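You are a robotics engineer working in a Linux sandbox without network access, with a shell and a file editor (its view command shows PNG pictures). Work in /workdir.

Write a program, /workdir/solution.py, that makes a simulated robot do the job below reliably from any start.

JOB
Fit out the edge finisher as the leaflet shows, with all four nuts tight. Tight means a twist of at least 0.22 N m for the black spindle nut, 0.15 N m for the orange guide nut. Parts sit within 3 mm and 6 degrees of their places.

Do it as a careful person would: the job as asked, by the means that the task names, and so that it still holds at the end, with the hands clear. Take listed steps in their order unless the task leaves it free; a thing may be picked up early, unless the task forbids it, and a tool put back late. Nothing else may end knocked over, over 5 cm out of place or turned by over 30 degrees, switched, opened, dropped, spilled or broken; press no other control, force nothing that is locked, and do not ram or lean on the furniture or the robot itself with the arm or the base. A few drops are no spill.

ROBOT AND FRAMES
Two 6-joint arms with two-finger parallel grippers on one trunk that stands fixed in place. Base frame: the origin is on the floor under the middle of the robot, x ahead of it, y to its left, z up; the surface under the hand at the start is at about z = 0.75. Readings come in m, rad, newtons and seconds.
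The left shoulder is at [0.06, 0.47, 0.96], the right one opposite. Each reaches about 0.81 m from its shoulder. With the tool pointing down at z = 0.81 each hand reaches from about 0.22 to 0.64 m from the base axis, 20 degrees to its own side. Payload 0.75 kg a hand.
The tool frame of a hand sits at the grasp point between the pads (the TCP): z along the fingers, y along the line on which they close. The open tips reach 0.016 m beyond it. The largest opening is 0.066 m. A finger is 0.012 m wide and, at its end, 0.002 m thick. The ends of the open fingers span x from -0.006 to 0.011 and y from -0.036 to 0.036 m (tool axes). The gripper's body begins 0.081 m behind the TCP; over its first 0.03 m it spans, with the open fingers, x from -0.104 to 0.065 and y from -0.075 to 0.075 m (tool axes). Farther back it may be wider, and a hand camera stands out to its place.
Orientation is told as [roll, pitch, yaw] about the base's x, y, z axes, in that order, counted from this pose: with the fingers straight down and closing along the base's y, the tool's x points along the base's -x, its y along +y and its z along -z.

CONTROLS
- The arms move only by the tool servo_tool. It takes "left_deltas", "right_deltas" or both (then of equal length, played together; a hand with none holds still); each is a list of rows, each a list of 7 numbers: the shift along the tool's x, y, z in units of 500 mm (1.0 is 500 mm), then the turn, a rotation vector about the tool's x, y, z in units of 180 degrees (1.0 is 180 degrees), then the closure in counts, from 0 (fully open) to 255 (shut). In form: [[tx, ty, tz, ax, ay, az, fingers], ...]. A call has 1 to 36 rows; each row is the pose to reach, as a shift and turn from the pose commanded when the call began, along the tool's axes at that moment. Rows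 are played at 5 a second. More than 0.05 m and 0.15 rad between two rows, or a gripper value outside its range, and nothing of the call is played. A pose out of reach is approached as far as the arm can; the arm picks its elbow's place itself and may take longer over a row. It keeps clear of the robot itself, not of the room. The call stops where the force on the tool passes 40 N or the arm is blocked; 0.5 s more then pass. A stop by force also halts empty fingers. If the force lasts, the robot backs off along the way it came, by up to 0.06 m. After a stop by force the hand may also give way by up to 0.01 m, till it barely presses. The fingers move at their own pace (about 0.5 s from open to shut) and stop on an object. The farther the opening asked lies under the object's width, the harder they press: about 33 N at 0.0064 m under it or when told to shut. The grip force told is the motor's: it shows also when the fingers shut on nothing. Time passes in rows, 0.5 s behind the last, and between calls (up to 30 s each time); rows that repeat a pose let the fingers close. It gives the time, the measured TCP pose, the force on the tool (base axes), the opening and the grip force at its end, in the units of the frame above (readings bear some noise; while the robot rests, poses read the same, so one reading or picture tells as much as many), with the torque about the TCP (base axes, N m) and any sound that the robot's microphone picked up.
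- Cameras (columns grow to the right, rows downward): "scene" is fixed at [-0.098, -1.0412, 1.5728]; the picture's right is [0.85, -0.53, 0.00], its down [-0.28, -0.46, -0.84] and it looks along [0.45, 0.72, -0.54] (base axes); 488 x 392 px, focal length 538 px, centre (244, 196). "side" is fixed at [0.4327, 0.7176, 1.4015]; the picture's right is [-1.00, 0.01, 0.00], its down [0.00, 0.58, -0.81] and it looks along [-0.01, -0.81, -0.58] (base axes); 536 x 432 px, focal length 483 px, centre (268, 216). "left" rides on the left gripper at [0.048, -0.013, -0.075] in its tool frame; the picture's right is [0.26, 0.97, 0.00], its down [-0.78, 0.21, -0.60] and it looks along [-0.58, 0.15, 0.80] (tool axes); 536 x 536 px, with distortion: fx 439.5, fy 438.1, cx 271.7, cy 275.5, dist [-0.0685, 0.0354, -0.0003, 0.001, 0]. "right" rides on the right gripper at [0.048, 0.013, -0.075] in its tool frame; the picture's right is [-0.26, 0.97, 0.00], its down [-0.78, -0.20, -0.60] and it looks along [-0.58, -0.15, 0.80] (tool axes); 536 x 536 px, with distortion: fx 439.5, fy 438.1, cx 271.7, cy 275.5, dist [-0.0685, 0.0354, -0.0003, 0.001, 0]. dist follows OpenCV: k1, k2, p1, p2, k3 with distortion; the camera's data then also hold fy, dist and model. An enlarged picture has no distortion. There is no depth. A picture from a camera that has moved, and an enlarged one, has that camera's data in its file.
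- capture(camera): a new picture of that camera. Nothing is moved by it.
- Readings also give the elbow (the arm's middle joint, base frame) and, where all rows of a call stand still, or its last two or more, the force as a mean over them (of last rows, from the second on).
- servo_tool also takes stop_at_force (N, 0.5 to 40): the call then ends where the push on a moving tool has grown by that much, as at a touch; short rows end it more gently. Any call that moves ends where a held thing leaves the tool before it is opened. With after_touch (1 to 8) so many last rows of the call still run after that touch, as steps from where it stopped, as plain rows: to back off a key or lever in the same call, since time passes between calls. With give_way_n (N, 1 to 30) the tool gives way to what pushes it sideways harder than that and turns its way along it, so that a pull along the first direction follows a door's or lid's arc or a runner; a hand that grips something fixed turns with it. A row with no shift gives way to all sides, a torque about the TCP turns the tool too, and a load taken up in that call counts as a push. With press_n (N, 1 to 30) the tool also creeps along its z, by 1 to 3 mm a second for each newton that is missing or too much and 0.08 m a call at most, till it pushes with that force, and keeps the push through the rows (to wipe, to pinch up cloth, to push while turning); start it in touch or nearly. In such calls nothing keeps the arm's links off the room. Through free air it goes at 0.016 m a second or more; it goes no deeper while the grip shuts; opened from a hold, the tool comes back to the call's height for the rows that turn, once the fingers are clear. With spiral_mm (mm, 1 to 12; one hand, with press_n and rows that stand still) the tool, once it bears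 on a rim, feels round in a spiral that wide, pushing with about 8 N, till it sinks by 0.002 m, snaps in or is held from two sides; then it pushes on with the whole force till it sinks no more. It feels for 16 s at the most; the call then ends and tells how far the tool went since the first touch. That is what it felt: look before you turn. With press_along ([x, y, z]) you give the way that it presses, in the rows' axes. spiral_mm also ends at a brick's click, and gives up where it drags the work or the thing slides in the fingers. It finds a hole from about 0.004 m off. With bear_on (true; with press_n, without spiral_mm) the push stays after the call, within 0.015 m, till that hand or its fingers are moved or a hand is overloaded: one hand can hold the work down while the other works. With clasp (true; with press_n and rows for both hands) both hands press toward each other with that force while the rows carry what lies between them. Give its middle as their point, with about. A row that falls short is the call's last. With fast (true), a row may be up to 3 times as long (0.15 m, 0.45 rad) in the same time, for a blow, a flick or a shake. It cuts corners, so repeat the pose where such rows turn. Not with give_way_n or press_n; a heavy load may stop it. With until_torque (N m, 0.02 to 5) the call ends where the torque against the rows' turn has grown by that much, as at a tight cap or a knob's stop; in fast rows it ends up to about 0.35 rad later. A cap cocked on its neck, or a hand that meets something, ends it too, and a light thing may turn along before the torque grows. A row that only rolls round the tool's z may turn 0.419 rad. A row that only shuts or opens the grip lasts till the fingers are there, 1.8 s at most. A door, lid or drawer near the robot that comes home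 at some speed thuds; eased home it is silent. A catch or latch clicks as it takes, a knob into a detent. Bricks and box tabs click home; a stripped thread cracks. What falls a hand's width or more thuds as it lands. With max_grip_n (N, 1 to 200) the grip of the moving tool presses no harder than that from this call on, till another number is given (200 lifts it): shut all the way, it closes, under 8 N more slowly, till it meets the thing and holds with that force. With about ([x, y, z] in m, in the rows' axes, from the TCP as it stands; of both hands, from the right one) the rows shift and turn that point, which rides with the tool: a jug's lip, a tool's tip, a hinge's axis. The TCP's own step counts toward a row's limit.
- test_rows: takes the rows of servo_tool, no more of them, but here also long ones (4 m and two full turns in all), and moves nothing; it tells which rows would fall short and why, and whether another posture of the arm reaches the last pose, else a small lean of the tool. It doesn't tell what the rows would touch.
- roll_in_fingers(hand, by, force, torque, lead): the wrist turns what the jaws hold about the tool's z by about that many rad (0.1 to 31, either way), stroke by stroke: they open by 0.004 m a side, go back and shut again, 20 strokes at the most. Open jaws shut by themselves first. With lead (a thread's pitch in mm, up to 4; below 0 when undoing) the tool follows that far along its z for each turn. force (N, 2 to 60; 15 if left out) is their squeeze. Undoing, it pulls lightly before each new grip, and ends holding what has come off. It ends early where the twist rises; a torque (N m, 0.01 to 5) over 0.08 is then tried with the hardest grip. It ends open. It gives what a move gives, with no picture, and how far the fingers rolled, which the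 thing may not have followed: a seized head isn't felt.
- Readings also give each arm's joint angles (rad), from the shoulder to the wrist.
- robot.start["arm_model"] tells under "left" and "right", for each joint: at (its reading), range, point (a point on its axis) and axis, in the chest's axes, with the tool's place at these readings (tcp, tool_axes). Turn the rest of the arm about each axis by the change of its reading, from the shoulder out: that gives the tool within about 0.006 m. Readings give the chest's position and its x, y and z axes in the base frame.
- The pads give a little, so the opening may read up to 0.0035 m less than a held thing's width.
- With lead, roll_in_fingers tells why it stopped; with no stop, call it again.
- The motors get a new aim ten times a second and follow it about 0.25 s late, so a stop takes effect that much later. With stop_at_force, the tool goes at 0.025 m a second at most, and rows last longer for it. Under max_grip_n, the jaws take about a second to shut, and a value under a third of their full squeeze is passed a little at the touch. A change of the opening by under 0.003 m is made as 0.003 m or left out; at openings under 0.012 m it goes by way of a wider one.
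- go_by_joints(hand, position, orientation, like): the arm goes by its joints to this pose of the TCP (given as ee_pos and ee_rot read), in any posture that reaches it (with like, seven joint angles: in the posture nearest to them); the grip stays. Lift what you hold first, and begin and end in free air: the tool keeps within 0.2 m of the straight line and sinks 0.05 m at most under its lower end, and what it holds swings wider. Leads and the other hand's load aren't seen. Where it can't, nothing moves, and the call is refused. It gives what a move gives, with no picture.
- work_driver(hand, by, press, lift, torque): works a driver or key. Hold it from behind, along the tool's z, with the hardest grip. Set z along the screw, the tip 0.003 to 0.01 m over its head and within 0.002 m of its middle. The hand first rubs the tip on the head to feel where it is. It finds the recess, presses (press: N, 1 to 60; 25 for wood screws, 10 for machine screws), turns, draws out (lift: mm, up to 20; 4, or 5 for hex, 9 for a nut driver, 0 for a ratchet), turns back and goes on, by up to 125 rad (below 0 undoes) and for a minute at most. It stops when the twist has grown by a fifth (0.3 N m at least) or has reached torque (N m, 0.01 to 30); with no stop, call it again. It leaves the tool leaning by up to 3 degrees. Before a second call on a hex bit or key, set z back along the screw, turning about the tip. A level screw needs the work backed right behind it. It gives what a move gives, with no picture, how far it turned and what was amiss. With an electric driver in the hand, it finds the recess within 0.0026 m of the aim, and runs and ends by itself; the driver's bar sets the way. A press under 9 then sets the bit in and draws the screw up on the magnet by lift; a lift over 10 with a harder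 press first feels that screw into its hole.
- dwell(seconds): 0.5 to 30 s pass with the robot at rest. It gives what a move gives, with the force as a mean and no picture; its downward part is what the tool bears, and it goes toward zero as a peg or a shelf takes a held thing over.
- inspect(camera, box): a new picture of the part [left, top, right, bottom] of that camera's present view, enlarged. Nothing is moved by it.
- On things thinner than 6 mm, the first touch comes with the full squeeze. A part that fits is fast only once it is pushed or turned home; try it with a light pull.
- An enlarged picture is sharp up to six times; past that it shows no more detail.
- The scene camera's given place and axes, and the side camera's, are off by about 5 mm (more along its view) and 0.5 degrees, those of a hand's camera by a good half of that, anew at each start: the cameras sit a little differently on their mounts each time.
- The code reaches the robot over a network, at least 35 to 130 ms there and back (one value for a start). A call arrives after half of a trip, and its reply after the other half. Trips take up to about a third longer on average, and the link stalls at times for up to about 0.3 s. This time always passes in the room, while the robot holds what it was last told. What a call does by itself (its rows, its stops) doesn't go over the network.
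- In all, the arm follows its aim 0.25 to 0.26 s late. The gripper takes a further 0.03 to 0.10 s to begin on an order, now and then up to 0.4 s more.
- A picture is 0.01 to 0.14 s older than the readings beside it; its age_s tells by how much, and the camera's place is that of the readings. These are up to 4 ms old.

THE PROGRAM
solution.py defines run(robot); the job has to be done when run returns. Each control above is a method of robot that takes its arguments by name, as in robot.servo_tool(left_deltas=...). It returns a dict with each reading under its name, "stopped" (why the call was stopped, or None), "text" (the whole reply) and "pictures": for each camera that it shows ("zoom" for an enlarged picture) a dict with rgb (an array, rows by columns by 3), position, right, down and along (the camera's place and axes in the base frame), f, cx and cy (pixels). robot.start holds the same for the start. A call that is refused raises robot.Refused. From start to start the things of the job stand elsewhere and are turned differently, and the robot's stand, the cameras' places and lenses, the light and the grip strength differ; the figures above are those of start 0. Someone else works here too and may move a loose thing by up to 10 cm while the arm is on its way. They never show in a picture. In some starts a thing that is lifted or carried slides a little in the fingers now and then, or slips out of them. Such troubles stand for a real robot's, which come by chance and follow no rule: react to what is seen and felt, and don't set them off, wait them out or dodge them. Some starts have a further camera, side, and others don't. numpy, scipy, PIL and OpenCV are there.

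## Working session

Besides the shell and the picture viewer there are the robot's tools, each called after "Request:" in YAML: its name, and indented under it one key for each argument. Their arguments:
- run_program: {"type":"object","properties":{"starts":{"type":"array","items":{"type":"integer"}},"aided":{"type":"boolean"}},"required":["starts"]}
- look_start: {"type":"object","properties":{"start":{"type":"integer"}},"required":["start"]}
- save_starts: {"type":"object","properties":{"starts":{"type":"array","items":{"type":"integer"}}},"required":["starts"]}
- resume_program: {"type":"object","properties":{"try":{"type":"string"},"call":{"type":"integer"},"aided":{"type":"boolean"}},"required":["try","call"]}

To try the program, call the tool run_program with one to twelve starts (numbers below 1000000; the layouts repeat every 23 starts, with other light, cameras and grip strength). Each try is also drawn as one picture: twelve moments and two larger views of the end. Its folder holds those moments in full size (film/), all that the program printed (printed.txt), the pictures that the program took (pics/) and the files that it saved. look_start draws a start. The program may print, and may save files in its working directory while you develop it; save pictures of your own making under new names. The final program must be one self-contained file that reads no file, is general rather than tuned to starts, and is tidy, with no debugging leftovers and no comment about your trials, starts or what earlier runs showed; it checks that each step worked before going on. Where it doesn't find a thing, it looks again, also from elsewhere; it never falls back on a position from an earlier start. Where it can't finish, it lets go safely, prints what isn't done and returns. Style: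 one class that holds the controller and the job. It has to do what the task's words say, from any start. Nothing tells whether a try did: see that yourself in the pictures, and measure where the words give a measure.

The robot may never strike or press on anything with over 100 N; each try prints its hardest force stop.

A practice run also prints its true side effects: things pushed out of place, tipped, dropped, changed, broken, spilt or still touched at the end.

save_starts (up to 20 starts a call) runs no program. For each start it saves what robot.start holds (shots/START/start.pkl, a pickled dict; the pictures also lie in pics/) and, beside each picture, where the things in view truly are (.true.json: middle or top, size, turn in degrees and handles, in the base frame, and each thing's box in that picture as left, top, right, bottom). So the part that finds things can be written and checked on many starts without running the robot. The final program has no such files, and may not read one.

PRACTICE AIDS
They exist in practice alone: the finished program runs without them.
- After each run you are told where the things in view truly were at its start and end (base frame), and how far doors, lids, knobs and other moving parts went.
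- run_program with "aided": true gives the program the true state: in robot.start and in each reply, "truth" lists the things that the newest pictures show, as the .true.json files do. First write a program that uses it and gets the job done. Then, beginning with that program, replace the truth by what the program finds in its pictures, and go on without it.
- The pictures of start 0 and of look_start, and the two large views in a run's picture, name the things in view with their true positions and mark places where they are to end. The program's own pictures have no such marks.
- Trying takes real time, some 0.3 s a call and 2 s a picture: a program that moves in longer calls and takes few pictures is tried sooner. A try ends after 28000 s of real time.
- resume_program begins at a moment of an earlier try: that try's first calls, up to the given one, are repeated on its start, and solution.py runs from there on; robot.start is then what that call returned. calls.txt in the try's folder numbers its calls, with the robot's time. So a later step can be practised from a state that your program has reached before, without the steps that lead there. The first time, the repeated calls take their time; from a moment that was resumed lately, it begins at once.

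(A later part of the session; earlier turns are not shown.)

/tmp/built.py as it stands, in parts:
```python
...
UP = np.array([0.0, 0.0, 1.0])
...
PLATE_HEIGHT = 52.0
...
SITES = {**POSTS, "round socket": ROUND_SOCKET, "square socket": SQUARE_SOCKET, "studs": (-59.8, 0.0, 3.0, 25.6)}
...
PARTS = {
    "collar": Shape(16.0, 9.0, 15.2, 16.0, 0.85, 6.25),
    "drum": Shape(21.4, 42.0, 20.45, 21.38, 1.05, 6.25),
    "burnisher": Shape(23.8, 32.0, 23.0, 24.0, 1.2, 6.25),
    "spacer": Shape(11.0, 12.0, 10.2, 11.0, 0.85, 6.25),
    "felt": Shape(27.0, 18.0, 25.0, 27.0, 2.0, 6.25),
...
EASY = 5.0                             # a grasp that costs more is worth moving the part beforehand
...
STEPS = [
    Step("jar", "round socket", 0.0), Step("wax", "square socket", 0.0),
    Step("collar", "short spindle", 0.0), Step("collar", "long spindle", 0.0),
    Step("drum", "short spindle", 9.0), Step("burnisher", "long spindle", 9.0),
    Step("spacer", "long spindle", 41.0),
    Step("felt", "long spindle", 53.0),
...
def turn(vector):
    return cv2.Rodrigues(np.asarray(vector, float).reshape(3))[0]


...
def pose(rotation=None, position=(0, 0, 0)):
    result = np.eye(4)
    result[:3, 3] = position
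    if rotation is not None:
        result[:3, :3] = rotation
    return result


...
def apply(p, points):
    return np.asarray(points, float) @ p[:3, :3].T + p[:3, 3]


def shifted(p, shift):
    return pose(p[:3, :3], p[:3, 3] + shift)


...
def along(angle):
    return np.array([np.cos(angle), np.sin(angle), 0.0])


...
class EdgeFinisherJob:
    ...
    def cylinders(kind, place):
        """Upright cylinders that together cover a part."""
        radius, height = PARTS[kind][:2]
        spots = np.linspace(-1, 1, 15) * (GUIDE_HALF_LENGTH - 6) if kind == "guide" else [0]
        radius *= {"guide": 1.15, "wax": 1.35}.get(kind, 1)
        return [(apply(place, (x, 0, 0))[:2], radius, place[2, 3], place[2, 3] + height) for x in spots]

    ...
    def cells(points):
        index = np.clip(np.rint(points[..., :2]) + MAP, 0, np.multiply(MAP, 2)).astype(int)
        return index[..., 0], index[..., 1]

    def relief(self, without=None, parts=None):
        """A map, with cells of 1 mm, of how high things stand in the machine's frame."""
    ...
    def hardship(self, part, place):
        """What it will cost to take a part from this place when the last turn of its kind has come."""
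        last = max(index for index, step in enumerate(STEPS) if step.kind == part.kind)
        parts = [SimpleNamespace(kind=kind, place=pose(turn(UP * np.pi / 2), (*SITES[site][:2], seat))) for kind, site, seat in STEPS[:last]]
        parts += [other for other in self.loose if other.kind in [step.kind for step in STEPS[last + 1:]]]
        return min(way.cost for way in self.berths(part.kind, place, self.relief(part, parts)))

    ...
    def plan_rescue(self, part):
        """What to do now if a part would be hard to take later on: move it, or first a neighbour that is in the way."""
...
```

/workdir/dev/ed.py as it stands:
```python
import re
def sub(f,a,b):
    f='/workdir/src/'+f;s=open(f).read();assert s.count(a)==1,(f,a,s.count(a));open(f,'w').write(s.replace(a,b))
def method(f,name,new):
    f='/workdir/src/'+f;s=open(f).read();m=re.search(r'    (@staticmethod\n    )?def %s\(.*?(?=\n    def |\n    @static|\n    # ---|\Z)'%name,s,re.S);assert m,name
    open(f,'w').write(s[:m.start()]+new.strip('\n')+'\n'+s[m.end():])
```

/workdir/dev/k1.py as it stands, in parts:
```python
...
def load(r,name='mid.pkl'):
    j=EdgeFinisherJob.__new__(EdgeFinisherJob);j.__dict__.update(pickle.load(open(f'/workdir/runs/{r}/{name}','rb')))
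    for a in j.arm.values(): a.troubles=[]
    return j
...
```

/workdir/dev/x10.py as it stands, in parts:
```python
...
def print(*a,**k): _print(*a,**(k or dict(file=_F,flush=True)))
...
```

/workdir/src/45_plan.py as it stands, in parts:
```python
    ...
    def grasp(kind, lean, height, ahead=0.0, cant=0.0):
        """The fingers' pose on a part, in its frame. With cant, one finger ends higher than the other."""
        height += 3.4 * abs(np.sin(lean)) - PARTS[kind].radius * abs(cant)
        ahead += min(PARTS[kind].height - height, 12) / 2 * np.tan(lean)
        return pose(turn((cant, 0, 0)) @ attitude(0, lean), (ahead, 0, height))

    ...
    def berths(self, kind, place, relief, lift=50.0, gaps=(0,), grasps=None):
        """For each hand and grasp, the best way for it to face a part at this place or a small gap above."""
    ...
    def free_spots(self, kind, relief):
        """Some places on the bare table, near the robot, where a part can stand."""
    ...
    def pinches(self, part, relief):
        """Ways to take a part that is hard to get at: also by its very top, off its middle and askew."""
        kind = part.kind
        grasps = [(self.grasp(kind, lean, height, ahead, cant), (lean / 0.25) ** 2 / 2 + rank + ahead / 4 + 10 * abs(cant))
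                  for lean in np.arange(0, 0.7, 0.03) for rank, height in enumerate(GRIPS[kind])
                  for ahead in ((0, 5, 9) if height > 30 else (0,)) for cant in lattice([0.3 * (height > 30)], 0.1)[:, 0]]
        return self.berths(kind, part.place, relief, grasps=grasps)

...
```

Request:
run_program:
  starts: [31,35,36,37,38,39,40,41,43,44,45,56]

```text
start 31: the program ran to its end; ended at 2408 s after 1483 calls; force stops 0; side effects: none; picture: runs/052_start31/film.png
truly, at the start (base frame, m): steel collar middle [0.329, 0.382, 0.754], turned -159.0 degrees; sanding drum middle [0.481, 0.267, 0.771], turned -17.0 degrees; steel collar middle [0.364, 0.31, 0.754], turned 123.0 degrees; steel collar middle [0.384, 0.111, 0.754], turned 87.0 degrees; grooved burnisher middle [0.461, -0.169, 0.766], turned 91.0 degrees; brass spacer middle [0.571, -0.157, 0.756], turned -10.0 degrees; felt buff middle [0.327, -0.216, 0.759], turned -135.0 degrees; steel collar middle [0.327, -0.013, 0.754], turned -102.0 degrees; strap guide middle [0.267, -0.015, 0.756], turned -94.0 degrees; beeswax stick middle [0.393, -0.051, 0.777], turned 77.0 degrees; little gum jar middle [0.661, 0.321, 0.77], turned 68.0 degrees; black spindle nut middle [0.618, 0.204, 0.758], turned -45.0 degrees; orange guide nut middle [0.345, 0.201, 0.758], turned 38.0 degrees; black spindle nut middle [0.633, -0.18, 0.758], turned -71.0 degrees; orange guide nut middle [0.607, -0.033, 0.758], turned 4.0 degrees
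truly, at the end (base frame, m): steel collar middle [0.506, 0.01, 0.877], turned -121.0 degrees; sanding drum middle [0.507, 0.11, 0.832], turned -27.0 degrees; steel collar middle [0.507, 0.109, 0.857], turned 113.0 degrees; steel collar middle [0.507, 0.01, 0.806], turned 48.0 degrees; grooved burnisher middle [0.507, 0.01, 0.827], turned 71.0 degrees; brass spacer middle [0.507, 0.01, 0.849], turned 10.0 degrees; felt buff middle [0.507, 0.01, 0.864], turned 165.0 degrees; steel collar middle [0.507, 0.111, 0.806], turned -82.0 degrees; strap guide middle [0.436, 0.059, 0.808], turned -90.0 degrees; beeswax stick middle [0.554, -0.047, 0.829], turned 90.0 degrees; little gum jar middle [0.553, 0.164, 0.822], turned 58.0 degrees; black spindle nut middle [0.507, 0.11, 0.87], turned -135.0 degrees; orange guide nut middle [0.435, 0.155, 0.822], turned 5.0 degrees; black spindle nut middle [0.507, 0.01, 0.89], turned -176.0 degrees; orange guide nut middle [0.435, -0.035, 0.822], turned -6.0 degrees; scrap tray middle [0.445, -0.383, 0.763], turned -90.0 degrees
The edge finisher is fitted out and its four nuts are tight.

start 35: the program ran to its end; ended at 750 s after 433 calls; force stops 0; side effects: none; picture: runs/052_start35/film.png
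truly, at the start (base frame, m): steel collar middle [0.625, 0.288, 0.754], turned -70.0 degrees; sanding drum middle [0.45, 0.253, 0.771], turned 144.0 degrees; steel collar middle [0.306, 0.115, 0.754], turned 100.0 degrees; steel collar middle [0.61, -0.319, 0.754], turned -178.0 degrees; grooved burnisher middle [0.402, -0.337, 0.766], turned -66.0 degrees; brass spacer middle [0.265, -0.335, 0.756], turned -134.0 degrees; felt buff middle [0.548, -0.217, 0.759], turned -4.0 degrees; steel collar middle [0.364, -0.254, 0.754], turned 6.0 degrees; strap guide middle [0.367, -0.084, 0.756], turned 103.0 degrees; beeswax stick middle [0.616, -0.266, 0.777], turned -165.0 degrees; little gum jar middle [0.655, 0.192, 0.77], turned 18.0 degrees; black spindle nut middle [0.63, 0.09, 0.758], turned 69.0 degrees; orange guide nut middle [0.293, 0.296, 0.758], turned -22.0 degrees; black spindle nut middle [0.276, -0.137, 0.758], turned 74.0 degrees; orange guide nut middle [0.523, -0.332, 0.758], turned 10.0 degrees
truly, at the end (base frame, m): steel collar middle [0.625, 0.288, 0.754], turned -70.0 degrees; sanding drum middle [0.45, 0.253, 0.771], turned 144.0 degrees; steel collar middle [0.306, 0.115, 0.754], turned 100.0 degrees; steel collar middle [0.61, -0.319, 0.754], turned -178.0 degrees; grooved burnisher middle [0.402, -0.337, 0.766], turned -66.0 degrees; brass spacer middle [0.265, -0.335, 0.756], turned -134.0 degrees; felt buff middle [0.548, -0.217, 0.759], turned -4.0 degrees; steel collar middle [0.364, -0.254, 0.754], turned 6.0 degrees; strap guide middle [0.367, -0.084, 0.756], turned 103.0 degrees; beeswax stick middle [0.616, -0.266, 0.777], turned -165.0 degrees; little gum jar middle [0.719, 0.135, 0.77], turned 19.0 degrees; black spindle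 nut middle [0.581, 0.177, 0.758], turned 69.0 degrees; orange guide nut middle [0.293, 0.296, 0.758], turned -22.0 degrees; black spindle nut middle [0.276, -0.137, 0.758], turned 74.0 degrees; orange guide nut middle [0.523, -0.332, 0.758], turned 10.0 degrees; scrap tray middle [0.445, -0.483, 0.763], turned -90.0 degrees
Setback: the jar is no longer where it was.
Setback: there is no room to take the jar to where it is needed.
Setback: there is no room to take the jar to where it is needed.
Setback: there is no room to take the jar to where it is needed.
Setback: there is no room to take the jar to where it is needed.
Setback: there is no room to take the jar to where it is needed.
Stopped: the jar could not be fitted to the round socket.
Not done: the jar on the round socket.
Not done: the wax on the square socket.
Not done: the collar on the short spindle.
Not done: the collar on the long spindle.
Not done: the drum on the short spindle.
Not done: the burnisher on the long spindle.
Not done: the spacer on the long spindle.
Not done: the felt on the long spindle.
Not done: the collar on the short spindle.
Not done: the collar on the long spindle.
Not done: the black nut on the short spindle.
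Not done: the black nut on the long spindle.
Not done: the guide on the studs.
Not done: the orange nut on the left stud.
Not done: the orange nut on the right stud.

start 36: the program ran to its end; ended at 2419 s after 1485 calls; force stops 0; side effects: none; picture: runs/052_start36/film.png
truly, at the start (base frame, m): steel collar middle [0.36, 0.166, 0.754], turned 65.0 degrees; sanding drum middle [0.332, 0.344, 0.771], turned 140.0 degrees; steel collar middle [0.611, 0.213, 0.754], turned 146.0 degrees; steel collar middle [0.548, -0.151, 0.754], turned -8.0 degrees; grooved burnisher middle [0.349, -0.035, 0.766], turned -89.0 degrees; brass spacer middle [0.306, -0.139, 0.756], turned 4.0 degrees; felt buff middle [0.364, 0.045, 0.759], turned -120.0 degrees; steel collar middle [0.6, 0.016, 0.754], turned 132.0 degrees; strap guide middle [0.293, 0.112, 0.756], turned 90.0 degrees; beeswax stick middle [0.636, -0.168, 0.777], turned -115.0 degrees; little gum jar middle [0.45, 0.299, 0.77], turned 60.0 degrees; black spindle nut middle [0.433, 0.382, 0.758], turned -116.0 degrees; orange guide nut middle [0.63, 0.337, 0.758], turned 73.0 degrees; black spindle nut middle [0.394, -0.216, 0.758], turned 72.0 degrees; orange guide nut middle [0.392, -0.091, 0.758], turned -8.0 degrees
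truly, at the end (base frame, m): steel collar middle [0.507, 0.111, 0.806], turned 65.0 degrees; sanding drum middle [0.507, 0.11, 0.832], turned 120.0 degrees; steel collar middle [0.507, 0.11, 0.857], turned -173.0 degrees; steel collar middle [0.506, 0.01, 0.877], turned 1.0 degrees; grooved burnisher middle [0.507, 0.01, 0.827], turned -79.0 degrees; brass spacer middle [0.507, 0.011, 0.849], turned 25.0 degrees; felt buff middle [0.507, 0.01, 0.864], turned -141.0 degrees; steel collar middle [0.507, 0.01, 0.806], turned 145.0 degrees; strap guide middle [0.435, 0.06, 0.808], turned 90.0 degrees; beeswax stick middle [0.555, -0.046, 0.829], turned -91.0 degrees; little gum jar middle [0.553, 0.163, 0.822], turned 49.0 degrees; black spindle nut middle [0.507, 0.11, 0.87], turned 146.0 degrees; orange guide nut middle [0.435, 0.155, 0.822], turned 8.0 degrees; black spindle nut middle [0.507, 0.01, 0.89], turned -45.0 degrees; orange guide nut middle [0.435, -0.035, 0.822], turned -45.0 degrees; scrap tray middle [0.445, -0.383, 0.763], turned -90.0 degrees
The edge finisher is fitted out and its four nuts are tight.

start 37: the program ran to its end; ended at 2193 s after 1287 calls; force stops 0; side effects: none; picture: runs/052_start37/film.png
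truly, at the start (base frame, m): steel collar middle [0.526, 0.136, 0.756], turned 128.0 degrees; sanding drum middle [0.335, 0.224, 0.771], turned 144.0 degrees; steel collar middle [0.23, 0.348, 0.754], turned 46.0 degrees; steel collar middle [0.237, -0.08, 0.754], turned -105.0 degrees; grooved burnisher middle [0.237, -0.261, 0.766], turned 124.0 degrees; brass spacer middle [0.334, -0.216, 0.756], turned 9.0 degrees; felt buff middle [0.495, -0.102, 0.759], turned -22.0 degrees; steel collar middle [0.296, -0.147, 0.754], turned -167.0 degrees; strap guide middle [0.231, 0.095, 0.756], turned 102.0 degrees; beeswax stick middle [0.444, -0.234, 0.777], turned 158.0 degrees; little gum jar middle [0.461, 0.228, 0.77], turned -26.0 degrees; black spindle nut middle [0.23, 0.249, 0.758], turned 93.0 degrees; orange guide nut middle [0.376, 0.364, 0.758], turned 92.0 degrees; black spindle nut middle [0.3, -0.09, 0.758], turned 97.0 degrees; orange guide nut middle [0.24, -0.13, 0.758], turned -101.0 degrees; leaflet middle [0.671, 0.043, 0.883], turned -89.0 degrees
truly, at the end (base frame, m): steel collar middle [0.407, 0.009, 0.877], turned -132.0 degrees; sanding drum middle [0.407, 0.11, 0.832], turned 174.0 degrees; steel collar middle [0.407, 0.111, 0.806], turned -5.0 degrees; steel collar middle [0.407, 0.11, 0.857], turned -155.0 degrees; grooved burnisher middle [0.407, 0.01, 0.827], turned 34.0 degrees; brass spacer middle [0.407, 0.01, 0.849], turned 59.0 degrees; felt buff middle [0.407, 0.01, 0.864], turned -52.0 degrees; steel collar middle [0.407, 0.01, 0.806], turned 154.0 degrees; strap guide middle [0.335, 0.059, 0.808], turned 90.0 degrees; beeswax stick middle [0.455, -0.046, 0.829], turned -180.0 degrees; little gum jar middle [0.453, 0.163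, 0.822], turned 4.0 degrees; black spindle nut middle [0.407, 0.11, 0.87], turned -47.0 degrees; orange guide nut middle [0.335, 0.155, 0.822], turned 18.0 degrees; black spindle nut middle [0.407, 0.01, 0.89], turned -57.0 degrees; orange guide nut middle [0.335, -0.035, 0.822], turned -77.0 degrees; green casket middle [0.378, -0.57, 0.792], turned -90.0 degrees
The edge finisher is fitted out and its four nuts are tight.

start 38: the program ran to its end; ended at 2299 s after 1405 calls; force stops 0; side effects: none; picture: runs/052_start38/film.png
truly, at the start (base frame, m): steel collar middle [0.334, 0.342, 0.754], turned 160.0 degrees; sanding drum middle [0.529, 0.352, 0.771], turned -156.0 degrees; steel collar middle [0.427, 0.216, 0.754], turned 16.0 degrees; steel collar middle [0.671, -0.155, 0.754], turned -44.0 degrees; grooved burnisher middle [0.243, -0.216, 0.766], turned 17.0 degrees; brass spacer middle [0.547, -0.03, 0.756], turned 121.0 degrees; felt buff middle [0.261, -0.055, 0.759], turned -92.0 degrees; steel collar middle [0.274, -0.122, 0.754], turned -89.0 degrees; strap guide middle [0.297, 0.106, 0.756], turned -85.0 degrees; beeswax stick middle [0.419, -0.295, 0.777], turned -107.0 degrees; little gum jar middle [0.55, 0.282, 0.77], turned 26.0 degrees; black spindle nut middle [0.232, 0.155, 0.758], turned 144.0 degrees; orange guide nut middle [0.258, 0.253, 0.758], turned -143.0 degrees; black spindle nut middle [0.486, -0.259, 0.758], turned -13.0 degrees; orange guide nut middle [0.41, -0.184, 0.758], turned 157.0 degrees; scrap tray middle [0.395, -0.433, 0.763], turned -90.0 degrees
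truly, at the end (base frame, m): steel collar middle [0.457, 0.06, 0.857], turned 170.0 degrees; sanding drum middle [0.457, 0.06, 0.832], turned 164.0 degrees; steel collar middle [0.457, 0.061, 0.806], turned -32.0 degrees; steel collar middle [0.456, -0.04, 0.877], turned -25.0 degrees; grooved burnisher middle [0.457, -0.04, 0.827], turned -24.0 degrees; brass spacer middle [0.457, -0.041, 0.849], turned 125.0 degrees; felt buff middle [0.457, -0.04, 0.864], turned -132.0 degrees; steel collar middle [0.456, -0.04, 0.806], turned -129.0 degrees; strap guide middle [0.386, 0.009, 0.808], turned -90.0 degrees; beeswax stick middle [0.505, -0.096, 0.829], turned -90.0 degrees; little gum jar middle [0.503, 0.112, 0.822], turned 6.0 degrees; black spindle nut middle [0.457, 0.06, 0.87], turned -63.0 degrees; orange guide nut middle [0.385, 0.105, 0.822], turned 143.0 degrees; black spindle nut middle [0.457, -0.04, 0.89], turned -77.0 degrees; orange guide nut middle [0.385, -0.085, 0.822], turned 133.0 degrees; scrap tray middle [0.395, -0.433, 0.763], turned -90.0 degrees
Setback: the collar is no longer where it was.
The edge finisher is fitted out and its four nuts are tight.

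start 39: the program ran to its end; ended at 2669 s after 1589 calls; force stops 0; side effects: none; picture: runs/052_start39/film.png
truly, at the start (base frame, m): steel collar middle [0.617, 0.325, 0.754], turned 86.0 degrees; sanding drum middle [0.523, 0.337, 0.771], turned 114.0 degrees; steel collar middle [0.596, 0.045, 0.754], turned 81.0 degrees; steel collar middle [0.568, -0.095, 0.754], turned -38.0 degrees; grooved burnisher middle [0.433, -0.169, 0.766], turned 82.0 degrees; brass spacer middle [0.39, -0.231, 0.756], turned 83.0 degrees; felt buff middle [0.525, -0.181, 0.759], turned -167.0 degrees; steel collar middle [0.616, -0.205, 0.754], turned -136.0 degrees; strap guide middle [0.358, -0.041, 0.756], turned -90.0 degrees; beeswax stick middle [0.413, -0.102, 0.777], turned 104.0 degrees; little gum jar middle [0.337, 0.375, 0.77], turned 123.0 degrees; black spindle nut middle [0.381, 0.158, 0.758], turned -132.0 degrees; orange guide nut middle [0.293, 0.265, 0.758], turned -111.0 degrees; black spindle nut middle [0.291, -0.149, 0.758], turned -83.0 degrees; orange guide nut middle [0.457, -0.09, 0.758], turned 83.0 degrees; scrap tray middle [0.445, -0.383, 0.763], turned -90.0 degrees
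truly, at the end (base frame, m): steel collar middle [0.507, 0.11, 0.806], turned 56.0 degrees; sanding drum middle [0.507, 0.11, 0.832], turned 94.0 degrees; steel collar middle [0.507, 0.11, 0.857], turned -21.0 degrees; grooved burnisher middle [0.507, 0.01, 0.827], turned 53.0 degrees; brass spacer middle [0.507, 0.01, 0.849], turned 152.0 degrees; felt buff middle [0.507, 0.01, 0.864], turned -119.0 degrees; steel collar middle [0.507, 0.01, 0.877], turned -97.0 degrees; strap guide middle [0.435, 0.06, 0.808], turned -90.0 degrees; beeswax stick middle [0.555, -0.046, 0.829], turned 89.0 degrees; little gum jar middle [0.553, 0.163, 0.822], turned 113.0 degrees; black spindle nut middle [0.507, 0.11, 0.87], turned 81.0 degrees; orange guide nut middle [0.435, 0.155, 0.822], turned -138.0 degrees; black spindle nut middle [0.507, 0.01, 0.89], turned -113.0 degrees; orange guide nut middle [0.435, -0.035, 0.822], turned 14.0 degrees; scrap tray middle [0.445, -0.383, 0.763], turned -90.0 degrees; green casket middle [0.478, -0.57, 0.792], turned -90.0 degrees
The edge finisher is fitted out and its four nuts are tight.

start 40: the program ran to its end; ended at 2403 s after 1504 calls; force stops 0; side effects: none; picture: runs/052_start40/film.png
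truly, at the start (base frame, m): steel collar middle [0.252, 0.323, 0.754], turned 145.0 degrees; sanding drum middle [0.368, 0.381, 0.771], turned 118.0 degrees; steel collar middle [0.34, 0.008, 0.754], turned 93.0 degrees; steel collar middle [0.329, -0.083, 0.754], turned 44.0 degrees; grooved burnisher middle [0.561, 0.061, 0.766], turned -154.0 degrees; brass spacer middle [0.572, -0.138, 0.756], turned 69.0 degrees; felt buff middle [0.445, -0.14, 0.759], turned -24.0 degrees; steel collar middle [0.217, 0.057, 0.754], turned -179.0 degrees; strap guide middle [0.277, 0.067, 0.756], turned -95.0 degrees; beeswax stick middle [0.358, -0.202, 0.777], turned -145.0 degrees; little gum jar middle [0.449, 0.35, 0.77], turned 54.0 degrees; black spindle nut middle [0.55, 0.227, 0.758], turned 91.0 degrees; orange guide nut middle [0.499, 0.442, 0.758], turned -178.0 degrees; black spindle nut middle [0.557, -0.079, 0.758], turned 146.0 degrees; orange guide nut middle [0.334, -0.144, 0.758], turned 125.0 degrees; scrap tray middle [0.395, -0.333, 0.763], turned -90.0 degrees
truly, at the end (base frame, m): steel collar middle [0.456, 0.16, 0.806], turned 125.0 degrees; sanding drum middle [0.457, 0.16, 0.832], turned 98.0 degrees; steel collar middle [0.457, 0.06, 0.877], turned 30.0 degrees; steel collar middle [0.458, 0.06, 0.806], turned 54.0 degrees; grooved burnisher middle [0.457, 0.06, 0.827], turned 153.0 degrees; brass spacer middle [0.457, 0.06, 0.849], turned 56.0 degrees; felt buff middle [0.457, 0.06, 0.864], turned 41.0 degrees; steel collar middle [0.457, 0.16, 0.857], turned 141.0 degrees; strap guide middle [0.385, 0.11, 0.808], turned -90.0 degrees; beeswax stick middle [0.505, 0.003, 0.829], turned 179.0 degrees; little gum jar middle [0.504, 0.213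, 0.822], turned 45.0 degrees; black spindle nut middle [0.457, 0.16, 0.87], turned -93.0 degrees; orange guide nut middle [0.385, 0.205, 0.822], turned 127.0 degrees; black spindle nut middle [0.457, 0.06, 0.89], turned 35.0 degrees; orange guide nut middle [0.385, 0.015, 0.822], turned 104.0 degrees; green casket middle [0.428, -0.52, 0.792], turned -90.0 degrees
Setback: the guide does not sit at its place on the studs.
The edge finisher is fitted out and its four nuts are tight.

start 41: the program ran to its end; ended at 2469 s after 1517 calls; force stops 0; side effects: none; picture: runs/052_start41/film.png
truly, at the start (base frame, m): steel collar middle [0.447, 0.186, 0.754], turned 166.0 degrees; sanding drum middle [0.297, 0.198, 0.771], turned -11.0 degrees; steel collar middle [0.333, 0.017, 0.754], turned -9.0 degrees; steel collar middle [0.599, -0.198, 0.754], turned -99.0 degrees; grooved burnisher middle [0.606, -0.279, 0.766], turned -47.0 degrees; brass spacer middle [0.659, -0.345, 0.756], turned -60.0 degrees; felt buff middle [0.491, -0.34, 0.759], turned 163.0 degrees; steel collar middle [0.306, -0.429, 0.754], turned 89.0 degrees; strap guide middle [0.294, -0.158, 0.756], turned -88.0 degrees; beeswax stick middle [0.422, -0.331, 0.777], turned -30.0 degrees; little gum jar middle [0.388, 0.03, 0.77], turned 16.0 degrees; black spindle nut middle [0.526, 0.074, 0.758], turned 168.0 degrees; orange guide nut middle [0.288, 0.102, 0.758], turned 43.0 degrees; black spindle nut middle [0.296, -0.364, 0.758], turned 75.0 degrees; orange guide nut middle [0.352, -0.301, 0.758], turned -148.0 degrees; care tray middle [0.446, 0.35, 0.764], turned -90.0 degrees
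truly, at the end (base frame, m): steel collar middle [0.507, -0.09, 0.857], turned 125.0 degrees; sanding drum middle [0.506, -0.091, 0.832], turned -42.0 degrees; steel collar middle [0.507, -0.089, 0.806], turned -29.0 degrees; steel collar middle [0.506, -0.19, 0.877], turned -86.0 degrees; grooved burnisher middle [0.507, -0.191, 0.827], turned 43.0 degrees; brass spacer middle [0.507, -0.19, 0.849], turned -40.0 degrees; felt buff middle [0.507, -0.19, 0.864], turned 173.0 degrees; steel collar middle [0.507, -0.19, 0.806], turned 179.0 degrees; strap guide middle [0.436, -0.14, 0.808], turned -90.0 degrees; beeswax stick middle [0.555, -0.246, 0.829], turned -90.0 degrees; little gum jar middle [0.553, -0.037, 0.822], turned 26.0 degrees; black spindle nut middle [0.507, -0.19, 0.89], turned -13.0 degrees; orange guide nut middle [0.435, -0.235, 0.822], turned -34.0 degrees; black spindle nut middle [0.507, -0.09, 0.87], turned -36.0 degrees; orange guide nut middle [0.435, -0.045, 0.822], turned -160.0 degrees; scrap tray middle [0.445, -0.583, 0.763], turned -90.0 degrees
Setback: there is no room to take the collar to where it is needed.
The edge finisher is fitted out and its four nuts are tight.

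start 43: the program ran to its end; ended at 2350 s after 1373 calls; force stops 0; side effects: none; picture: runs/052_start43/film.png
truly, at the start (base frame, m): steel collar middle [0.532, 0.242, 0.754], turned 26.0 degrees; sanding drum middle [0.467, 0.392, 0.771], turned -152.0 degrees; steel collar middle [0.448, 0.306, 0.754], turned -72.0 degrees; steel collar middle [0.514, -0.248, 0.754], turned -74.0 degrees; grooved burnisher middle [0.3, -0.232, 0.766], turned 162.0 degrees; brass spacer middle [0.298, -0.084, 0.756], turned 26.0 degrees; felt buff middle [0.366, -0.115, 0.759], turned 154.0 degrees; steel collar middle [0.579, -0.171, 0.754], turned -43.0 degrees; strap guide middle [0.284, 0.108, 0.756], turned -116.0 degrees; beeswax stick middle [0.245, -0.038, 0.777], turned -90.0 degrees; little gum jar middle [0.3, 0.399, 0.77], turned 180.0 degrees; black spindle nut middle [0.551, 0.338, 0.758], turned 29.0 degrees; orange guide nut middle [0.287, 0.299, 0.758], turned -94.0 degrees; black spindle nut middle [0.217, -0.266, 0.758], turned -172.0 degrees; orange guide nut middle [0.504, -0.11, 0.758], turned -153.0 degrees; scrap tray middle [0.395, -0.383, 0.763], turned -90.0 degrees
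truly, at the end (base frame, m): steel collar middle [0.457, 0.01, 0.806], turned 17.0 degrees; sanding drum middle [0.457, 0.11, 0.832], turned 177.0 degrees; steel collar middle [0.457, 0.111, 0.806], turned -91.0 degrees; steel collar middle [0.457, 0.11, 0.857], turned -25.0 degrees; grooved burnisher middle [0.457, 0.01, 0.827], turned 102.0 degrees; brass spacer middle [0.457, 0.011, 0.849], turned 46.0 degrees; felt buff middle [0.457, 0.01, 0.864], turned 124.0 degrees; steel collar middle [0.457, 0.009, 0.877], turned -24.0 degrees; strap guide middle [0.386, 0.059, 0.808], turned -90.0 degrees; beeswax stick middle [0.504, -0.046, 0.829], turned -91.0 degrees; little gum jar middle [0.502, 0.163, 0.822], turned 126.0 degrees; black spindle nut middle [0.457, 0.11, 0.87], turned -132.0 degrees; orange guide nut middle [0.385, 0.155, 0.822], turned -125.0 degrees; black spindle nut middle [0.457, 0.01, 0.89], turned 49.0 degrees; orange guide nut middle [0.385, -0.035, 0.822], turned 150.0 degrees; green casket middle [0.428, -0.57, 0.792], turned -90.0 degrees
Setback: the jar is no longer where it was.
The edge finisher is fitted out and its four nuts are tight.

start 44: the program ran to its end; ended at 2374 s after 1449 calls; force stops 0; side effects: none; picture: runs/052_start44/film.png
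truly, at the start (base frame, m): steel collar middle [0.333, 0.351, 0.754], turned -68.0 degrees; sanding drum middle [0.556, 0.291, 0.771], turned -170.0 degrees; steel collar middle [0.387, 0.266, 0.754], turned 171.0 degrees; steel collar middle [0.341, -0.231, 0.754], turned -30.0 degrees; grooved burnisher middle [0.275, -0.188, 0.766], turned -74.0 degrees; brass spacer middle [0.604, 0.052, 0.756], turned 163.0 degrees; felt buff middle [0.637, -0.144, 0.759], turned 52.0 degrees; steel collar middle [0.508, -0.218, 0.754], turned -2.0 degrees; strap guide middle [0.316, 0.005, 0.756], turned 72.0 degrees; beeswax stick middle [0.616, -0.241, 0.777], turned -49.0 degrees; little gum jar middle [0.327, 0.275, 0.77], turned -69.0 degrees; black spindle nut middle [0.407, 0.394, 0.758], turned -8.0 degrees; orange guide nut middle [0.402, 0.21, 0.758], turned -99.0 degrees; black spindle nut middle [0.515, -0.102, 0.758], turned 180.0 degrees; orange guide nut middle [0.362, -0.165, 0.758], turned 85.0 degrees; scrap tray middle [0.445, -0.383, 0.763], turned -90.0 degrees
truly, at the end (base frame, m): steel collar middle [0.507, 0.11, 0.857], turned -127.0 degrees; sanding drum middle [0.507, 0.11, 0.832], turned 169.0 degrees; steel collar middle [0.507, 0.11, 0.806], turned 161.0 degrees; steel collar middle [0.507, 0.01, 0.877], turned 20.0 degrees; grooved burnisher middle [0.507, 0.009, 0.827], turned -144.0 degrees; brass spacer middle [0.508, 0.01, 0.849], turned 145.0 degrees; felt buff middle [0.507, 0.01, 0.864], turned 70.0 degrees; steel collar middle [0.508, 0.01, 0.806], turned -22.0 degrees; strap guide middle [0.436, 0.06, 0.808], turned 90.0 degrees; beeswax stick middle [0.556, -0.046, 0.829], turned -91.0 degrees; little gum jar middle [0.552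, 0.164, 0.822], turned -59.0 degrees; black spindle nut middle [0.507, 0.11, 0.87], turned -148.0 degrees; orange guide nut middle [0.435, 0.155, 0.822], turned -118.0 degrees; black spindle nut middle [0.507, 0.01, 0.89], turned 43.0 degrees; orange guide nut middle [0.435, -0.035, 0.822], turned 45.0 degrees; scrap tray middle [0.445, -0.383, 0.763], turned -90.0 degrees
Setback: the collar is no longer where it was.
The edge finisher is fitted out and its four nuts are tight.

start 45: the program ran to its end; ended at 2160 s after 1334 calls; force stops 0; side effects: none; picture: runs/052_start45/film.png
truly, at the start (base frame, m): steel collar middle [0.555, 0.092, 0.754], turned -7.0 degrees; sanding drum middle [0.408, 0.145, 0.771], turned 176.0 degrees; steel collar middle [0.291, 0.078, 0.754], turned 93.0 degrees; steel collar middle [0.389, -0.29, 0.754], turned -47.0 degrees; grooved burnisher middle [0.592, -0.309, 0.766], turned -101.0 degrees; brass spacer middle [0.335, -0.039, 0.756], turned 85.0 degrees; felt buff middle [0.586, -0.201, 0.759], turned -64.0 degrees; steel collar middle [0.264, -0.272, 0.754], turned 33.0 degrees; strap guide middle [0.272, -0.104, 0.756], turned -88.0 degrees; beeswax stick middle [0.405, -0.353, 0.777], turned 77.0 degrees; little gum jar middle [0.554, 0.151, 0.77], turned 15.0 degrees; black spindle nut middle [0.374, 0.212, 0.758], turned -125.0 degrees; orange guide nut middle [0.218, 0.086, 0.758], turned 89.0 degrees; black spindle nut middle [0.517, -0.264, 0.758], turned 92.0 degrees; orange guide nut middle [0.537, -0.372, 0.758], turned -124.0 degrees; scrap tray middle [0.395, -0.533, 0.763], turned -90.0 degrees
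truly, at the end (base frame, m): steel collar middle [0.457, -0.14, 0.877], turned 13.0 degrees; sanding drum middle [0.457, -0.04, 0.832], turned -154.0 degrees; steel collar middle [0.457, -0.04, 0.857], turned 72.0 degrees; steel collar middle [0.457, -0.041, 0.806], turned -27.0 degrees; grooved burnisher middle [0.457, -0.139, 0.827], turned -53.0 degrees; brass spacer middle [0.458, -0.14, 0.849], turned 125.0 degrees; felt buff middle [0.457, -0.14, 0.864], turned -4.0 degrees; steel collar middle [0.457, -0.14, 0.806], turned 67.0 degrees; strap guide middle [0.386, -0.089, 0.808], turned -90.0 degrees; beeswax stick middle [0.506, -0.195, 0.829], turned 90.0 degrees; little gum jar middle [0.502, 0.013, 0.822], turned 15.0 degrees; black spindle nut middle [0.457, -0.14, 0.89], turned 59.0 degrees; orange guide nut middle [0.385, -0.185, 0.822], turned 102.0 degrees; black spindle nut middle [0.457, -0.04, 0.87], turned 26.0 degrees; orange guide nut middle [0.385, 0.005, 0.822], turned -100.0 degrees; scrap tray middle [0.395, -0.533, 0.763], turned -90.0 degrees
Setback: the jar is no longer where it was.
The edge finisher is fitted out and its four nuts are tight.

start 56: the program ran to its end; ended at 2485 s after 1519 calls; force stops 0; side effects: none; picture: runs/052_start56/film.png
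truly, at the start (base frame, m): steel collar middle [0.342, 0.283, 0.754], turned -97.0 degrees; sanding drum middle [0.374, -0.151, 0.771], turned 61.0 degrees; steel collar middle [0.581, 0.23, 0.754], turned -47.0 degrees; steel collar middle [0.611, -0.152, 0.754], turned -178.0 degrees; grooved burnisher middle [0.38, -0.312, 0.766], turned 134.0 degrees; brass spacer middle [0.392, -0.006, 0.756], turned -10.0 degrees; felt buff middle [0.568, -0.247, 0.759], turned -171.0 degrees; steel collar middle [0.383, -0.082, 0.754], turned -159.0 degrees; strap guide middle [0.33, 0.137, 0.756], turned 109.0 degrees; beeswax stick middle [0.283, -0.272, 0.777], turned 132.0 degrees; little gum jar middle [0.605, -0.043, 0.77], turned -113.0 degrees; black spindle nut middle [0.652, 0.266, 0.758], turned -77.0 degrees; orange guide nut middle [0.47, 0.157, 0.758], turned 160.0 degrees; black spindle nut middle [0.583, -0.327, 0.758], turned -28.0 degrees; orange guide nut middle [0.424, -0.213, 0.758], turned -172.0 degrees
truly, at the end (base frame, m): steel collar middle [0.507, -0.09, 0.877], turned -157.0 degrees; sanding drum middle [0.507, 0.01, 0.832], turned 111.0 degrees; steel collar middle [0.507, 0.011, 0.806], turned -67.0 degrees; steel collar middle [0.507, -0.09, 0.806], turned 162.0 degrees; grooved burnisher middle [0.507, -0.091, 0.827], turned 144.0 degrees; brass spacer middle [0.508, -0.09, 0.849], turned 30.0 degrees; felt buff middle [0.507, -0.09, 0.864], turned -151.0 degrees; steel collar middle [0.507, 0.01, 0.857], turned 173.0 degrees; strap guide middle [0.435, -0.04, 0.808], turned -90.0 degrees; beeswax stick middle [0.554, -0.146, 0.829], turned 0.0 degrees; little gum jar middle [0.552, 0.063, 0.822], turned -13.0 degrees; black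 spindle nut middle [0.507, 0.01, 0.87], turned -168.0 degrees; orange guide nut middle [0.435, 0.055, 0.822], turned 122.0 degrees; black spindle nut middle [0.507, -0.09, 0.89], turned -71.0 degrees; orange guide nut middle [0.435, -0.135, 0.822], turned 116.0 degrees; scrap tray middle [0.445, -0.483, 0.763], turned -90.0 degrees
The edge finisher is fitted out and its four nuts are tight.
```

View /workdir/runs/052_start35/film.png

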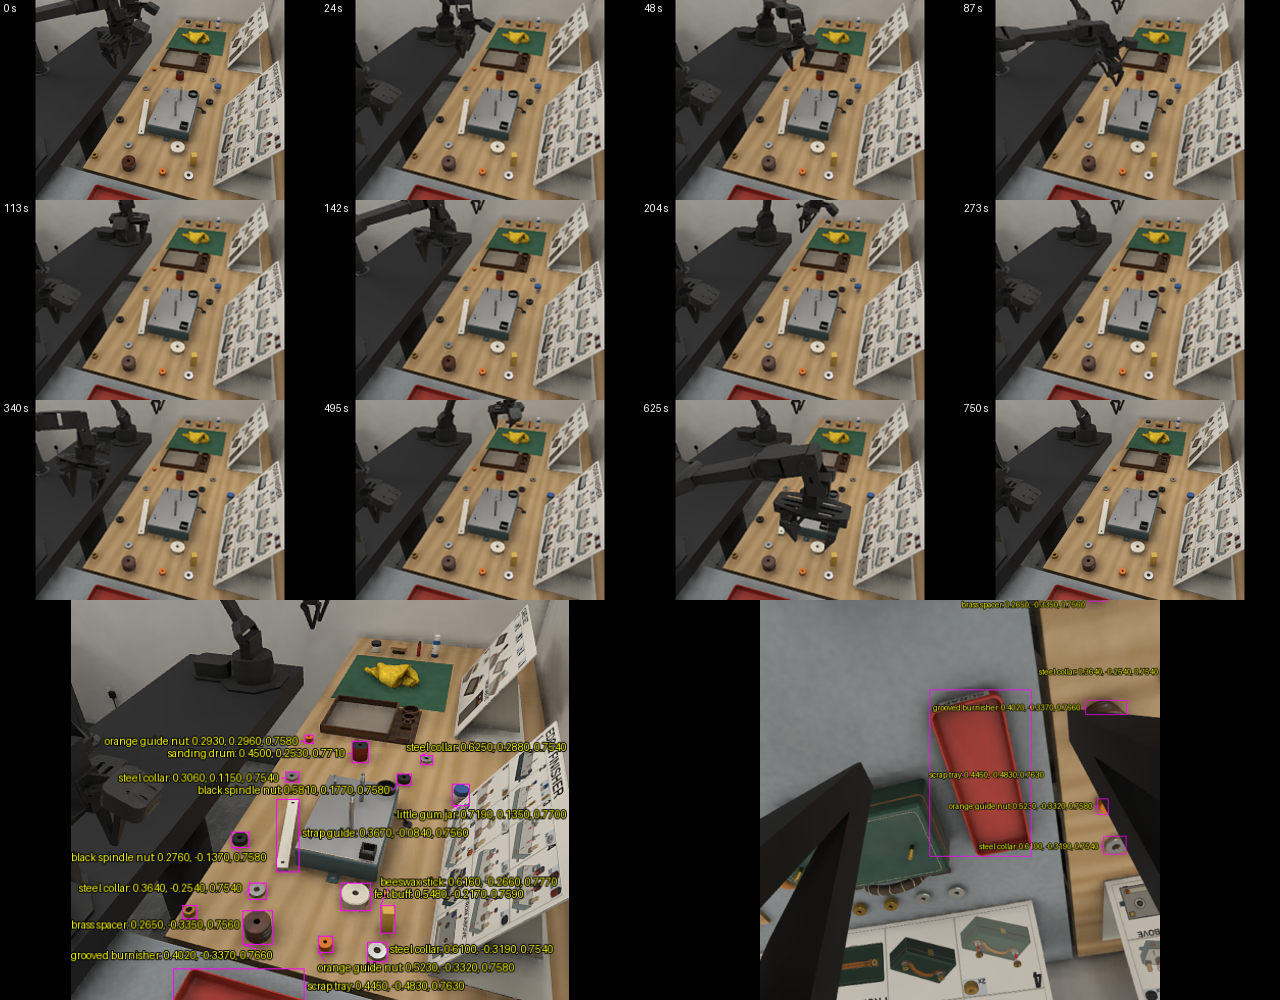

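```bash
cd /workdir; for s in $(seq 0 22); do for d in runs/05[01]_start$s runs/051_start$((s+23)) runs/047_start$s; do [ -f $d/mid.pkl ] && echo -n "$d " && break; done; done; echo; ls runs/052_start35
```

```text
runs/051_start23 runs/051_start24 runs/051_start25 runs/051_start26 runs/051_start27 runs/051_start28 runs/051_start29 runs/051_start30 runs/050_start8 runs/051_start32 runs/051_start33 runs/051_start34 runs/047_start12 runs/047_start13 runs/047_start14 runs/050_start15 runs/050_start16 runs/047_start17 runs/050_start18 runs/050_start19 runs/047_start20 runs/050_start21 runs/047_start22 
calls.txt
film
film.png
pics
printed.txt
solution.py
```

```bash
cd /workdir/dev; cat > sw.py <<'E'
import os;os.environ['OMP_NUM_THREADS']=os.environ['OPENBLAS_NUM_THREADS']='1'
from k1 import *
cv2.setNumThreads(1)
RUNS='051_start23 051_start24 051_start25 051_start26 051_start27 051_start28 051_start29 051_start30 050_start8 051_start32 051_start33 051_start34 047_start12 047_start13 047_start14 050_start15 050_start16 047_start17 050_start18 050_start19 047_start20 050_start21 047_start22'.split()
def make(seed):
    r=np.random.default_rng(seed);L=seed%23;j=load(RUNS[L])
    if RUNS[L].startswith('047'): j.clutter[j.clutter==6-PLATE_HEIGHT]=-PLATE_HEIGHT
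    idx=r.integers(15);kind=STEPS[idx].kind;j.fitted=[]
    for k,site,seat in STEPS[:idx]:
        c=[p for p in j.loose if p.kind==k]
        if not c: return None
        p=min(c,key=lambda p:p.place[0,3]);j.loose=[q for q in j.loose if q is not p]
        j.fitted.append(SimpleNamespace(kind=k,place=pose(turn(UP*np.pi/2),(*SITES[site][:2],seat))))
    c=[p for p in j.loose if p.kind==kind]
    if not c: return None
    p=min(c,key=lambda p:p.place[0,3])
    if j.hardship(p,p.place)>=EASY+2: return None
    free=cv2.distanceTransform((j.relief(p)==-PLATE_HEIGHT).astype('u1'),cv2.DIST_L2,5)
    for _ in range(50):
        pl=shifted(p.place,r.uniform(50,100)*along(r.uniform(0,7)))
        w=apply(j.machine,pl[:3,3]);d=min(np.linalg.norm(w+UP*15-a.shoulder) for a in j.arm.values())
        if min(free[j.cells(c)]-rad for c,rad,*_ in j.cylinders(kind,pl))>8 and d<790:
            p.place=pl;return j,p,idx,d,w
def one(seed):
    m=make(seed)
    if not m: return None
    j,p,idx,d,w=m;h=j.hardship(p,p.place)
    if h<EASY+2: return seed,'easy'
    t=time.time();r=j.plan_rescue(p);c=np.inf
    if r: c=min(x.cost for x in r.args[1]) if r.func.__name__=='rake' else r.args[1].cost
    name=(r.func.__name__+('' if r.args[0] is p else '-nb') if r else 'hard' if np.isfinite(h) else 'NONE')
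    if name=='rake' and idx>12: name='RAKE-late'
    return seed,name,'L%d'%(seed%23),p.kind,p.place[:2,3].round().tolist(),w[:2].round().tolist(),'d %.0f h %.1f c %.1f t %.0f'%(d,h,c,time.time()-t)
if __name__=='__main__':
    import multiprocessing as mp,collections
    seeds=range(int(sys.argv[1])) if len(sys.argv)==2 else list(map(int,sys.argv[1:]))
    R=[r for r in mp.Pool(2).imap_unordered(one,seeds) if r]
    print(collections.Counter(r[1] for r in R));pickle.dump(R,open('/tmp/sw.pkl','wb'))
    for r in sorted(R,key=lambda r:r[1]):
        if r[1] in('NONE','RAKE-late','hard','rake','pinch-nb') or len(sys.argv)>2: print(*r)
E
time python3 sw.py 1000
```

```text
Counter({'easy': 900, 'drag': 23, 'rake': 5, 'pinch': 4, 'RAKE-late': 2})
607 RAKE-late L9 orange nut [281.0, -207.0] [777.0, -251.0] d 775 h inf c 5.4 t 22
640 RAKE-late L19 orange nut [190.0, -156.0] [738.0, -143.0] d 778 h inf c 9.8 t 10
304 rake L5 black nut [126.0, -74.0] [624.0, -12.0] d 752 h inf c 5.0 t 17
418 rake L4 felt [316.0, -213.0] [761.0, -197.0] d 777 h inf c 5.5 t 20
556 rake L4 felt [293.0, -182.0] [738.0, -166.0] d 768 h inf c 5.2 t 16
637 rake L16 collar [117.0, -118.0] [618.0, -54.0] d 723 h inf c 4.7 t 15
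729 rake L16 collar [150.0, -101.0] [651.0, -38.0] d 758 h inf c 5.2 t 17
real	3m15.253s
user	6m4.263s
sys	0m7.608s
```

```bash
cd /workdir/dev; cat > e_tmp.py <<'E'
from ed import *
sub('45_plan.py','np.arange(0, 0.7, 0.03)','np.arange(0, 1.2, 0.03)')
E
python3 e_tmp.py; cat > sw2.py <<'E'
from sw import *
def make2(seed):
    r=np.random.default_rng(seed);L=seed%23;j=load(RUNS[L])
    if RUNS[L].startswith('047'): j.clutter[j.clutter==6-PLATE_HEIGHT]=-PLATE_HEIGHT
    kind=list(PARTS)[(seed//3)%10];idx=[s.kind for s in STEPS].index(kind);j.fitted=[]
    for k,site,seat in STEPS[:idx]:
        p=min([p for p in j.loose if p.kind==k],key=lambda p:p.place[0,3]);j.loose=[q for q in j.loose if q is not p]
        j.fitted.append(SimpleNamespace(kind=k,place=pose(turn(UP*np.pi/2),(*SITES[site][:2],seat))))
    p=[p for p in j.loose if p.kind==kind][0]
    free=cv2.distanceTransform((j.relief(p)==-PLATE_HEIGHT).astype('u1'),cv2.DIST_L2,5)
    if kind=='guide': return None
    for _ in range(5000):
        pl=pose(p.place[:3,:3],(r.uniform(90,260),r.uniform(-330,330),-PLATE_HEIGHT))
        w=apply(j.machine,pl[:3,3]);d=min(np.linalg.norm(w+UP*15-a.shoulder) for a in j.arm.values())
        if min(free[j.cells(c)]-rad for c,rad,*_ in j.cylinders(kind,pl))>8 and 715<d<790 and abs(pl[1,3])>140:
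            p.place=pl;return j,p,idx,d,w
def two(seed):
    m=make2(seed)
    if not m: return None
    j,p,idx,d,w=m;h=j.hardship(p,p.place)
    if h<EASY+2: return seed,'easy'
    t=time.time();r=j.plan_rescue(p);c=np.inf;x=''
    if r: c=min(x.cost for x in r.args[1]) if r.func.__name__=='rake' else r.args[1].cost
    name=(r.func.__name__+('' if r.args[0] is p else '-nb') if r else 'hard' if np.isfinite(h) else 'NONE')
    if name=='rake' and idx>12: name='RAKE-late'
    if name=='pinch':
        way=r.args[1];rel=j.relief(p)
        ws=[v.cost for spot in j.free_spots(p.kind,rel) for v in j.berths(p.kind,spot,rel,gaps=(0,5,12),grasps=[(way.grasp,0)]) if v.hand==way.hand]
        x='lean %.2f aside %.1f'%(np.arctan2(way.grasp[0,2],-way.grasp[2,2]),min(ws))
    return seed,name,'L%d'%(seed%23),p.kind,p.place[:2,3].round().tolist(),w[:2].round().tolist(),'d %.0f h %.1f c %.1f t %.0f'%(d,h,c,time.time()-t),x
if __name__=='__main__':
    import multiprocessing as mp,collections
    seeds=range(int(sys.argv[1])) if len(sys.argv)==2 else list(map(int,sys.argv[1:]))
    R=[r for r in mp.Pool(2).imap_unordered(two,seeds) if r]
    print(collections.Counter(r[1] for r in R))
    for r in sorted(R,key=lambda r:r[1:2]+r[3:4]):
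        if r[1] not in ('easy','drag'): print(*r)
E
time python3 sw2.py 90
```

```text
Counter({'pinch': 28, 'easy': 28, 'drag': 13, 'rake': 2, 'RAKE-late': 2})
18 RAKE-late L18 orange nut [158.0, 143.0] [658.0, 10.0] d 779 h inf c 5.4 t 18 
49 RAKE-late L3 orange nut [234.0, -168.0] [678.0, -58.0] d 768 h inf c 5.2 t 27 
17 pinch L17 black nut [234.0, -224.0] [678.0, -118.0] d 738 h inf c 4.7 t 7 lean 0.69 aside 1.7
0 pinch L0 collar [193.0, 151.0] [638.0, 63.0] d 734 h 7.3 c 3.8 t 5 lean 0.66 aside 1.8
2 pinch L2 collar [245.0, 305.0] [742.0, 263.0] d 739 h inf c 4.6 t 4 lean 0.69 aside 0.3
31 pinch L8 collar [244.0, -285.0] [728.0, -230.0] d 736 h inf c 4.2 t 4 lean 0.69 aside 0.6
62 pinch L16 collar [231.0, -316.0] [732.0, -252.0] d 733 h inf c 3.9 t 3 lean 0.66 aside 0.2
3 pinch L3 drum [213.0, -186.0] [658.0, -76.0] d 742 h inf c 5.1 t 1 lean 0.72 aside 0.7
4 pinch L4 drum [234.0, -166.0] [679.0, -151.0] d 723 h 8.9 c 6.2 t 1 lean 0.69 aside 0.3
5 pinch L5 drum [240.0, -288.0] [738.0, -225.0] d 747 h inf c 5.5 t 0 lean 0.75 aside 0.7
33 pinch L10 drum [210.0, 226.0] [706.0, 182.0] d 733 h 8.5 c 4.2 t 0 lean 0.69 aside 0.2
35 pinch L12 drum [249.0, 295.0] [756.0, 253.0] d 755 h inf c 7.6 t 0 lean 0.81 aside 1.6
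65 pinch L19 drum [221.0, -311.0] [770.0, -298.0] d 756 h inf c 8.0 t 0 lean 0.78 aside 0.5
72 pinch L3 felt [224.0, -218.0] [669.0, -108.0] d 734 h inf c 4.2 t 4 lean 0.69 aside 1.8
51 pinch L5 jar [235.0, -308.0] [734.0, -245.0] d 736 h 7.8 c 4.2 t 0 lean 0.69 aside 0.4
52 pinch L6 jar [248.0, 288.0] [694.0, 195.0] d 718 h 12.8 c 4.6 t 1 lean 0.69 aside 0.5
82 pinch L13 jar [260.0, 234.0] [756.0, 288.0] d 746 h inf c 5.3 t 1 lean 0.75 aside 0.5
81 pinch L12 jar [259.0, 260.0] [766.0, 218.0] d 775 h inf c 11.9 t 6 lean 0.90 aside 1.1
9 pinch L9 spacer [258.0, 321.0] [756.0, 277.0] d 749 h inf c 6.6 t 3 lean 0.75 aside 0.6
10 pinch L10 spacer [207.0, 226.0] [703.0, 182.0] d 731 h 7.5 c 3.8 t 4 lean 0.66 aside 0.6
11 pinch L11 spacer [203.0, -148.0] [641.0, -36.0] d 751 h inf c 7.4 t 3 lean 0.78 aside 1.9
39 pinch L16 spacer [225.0, -252.0] [727.0, -188.0] d 750 h inf c 7.0 t 3 lean 0.78 aside 0.7
24 pinch L1 wax [255.0, 260.0] [702.0, 166.0] d 736 h inf c 7.2 t 0 lean 0.87 aside 4.2
25 pinch L2 wax [220.0, 275.0] [717.0, 233.0] d 725 h 8.4 c 4.5 t 0 lean 0.69 aside 0.2
26 pinch L3 wax [174.0, -175.0] [619.0, -65.0] d 717 h inf c 5.7 t 0 lean 0.75 aside 0.9
54 pinch L8 wax [204.0, -245.0] [688.0, -189.0] d 715 h inf c 6.1 t 0 lean 0.75 aside 1.1
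56 pinch L10 wax [235.0, 319.0] [731.0, 275.0] d 725 h inf c 6.0 t 0 lean 0.78 aside 0.5
84 pinch L15 wax [255.0, -195.0] [701.0, -185.0] d 728 h inf c 7.9 t 0 lean 0.62 aside 0.6
85 pinch L16 wax [196.0, -189.0] [697.0, -125.0] d 750 h inf c 6.5 t 0 lean 0.81 aside 0.9
86 pinch L17 wax [253.0, -243.0] [697.0, -137.0] d 745 h inf c 5.2 t 0 lean 0.75 aside 2.1
12 rake L12 felt [242.0, 236.0] [750.0, 194.0] d 768 h inf c 5.3 t 21 
69 rake L0 spacer [237.0, 155.0] [682.0, 67.0] d 767 h inf c 6.0 t 14 
real	1m39.414s
user	3m8.498s
sys	0m1.806s
```

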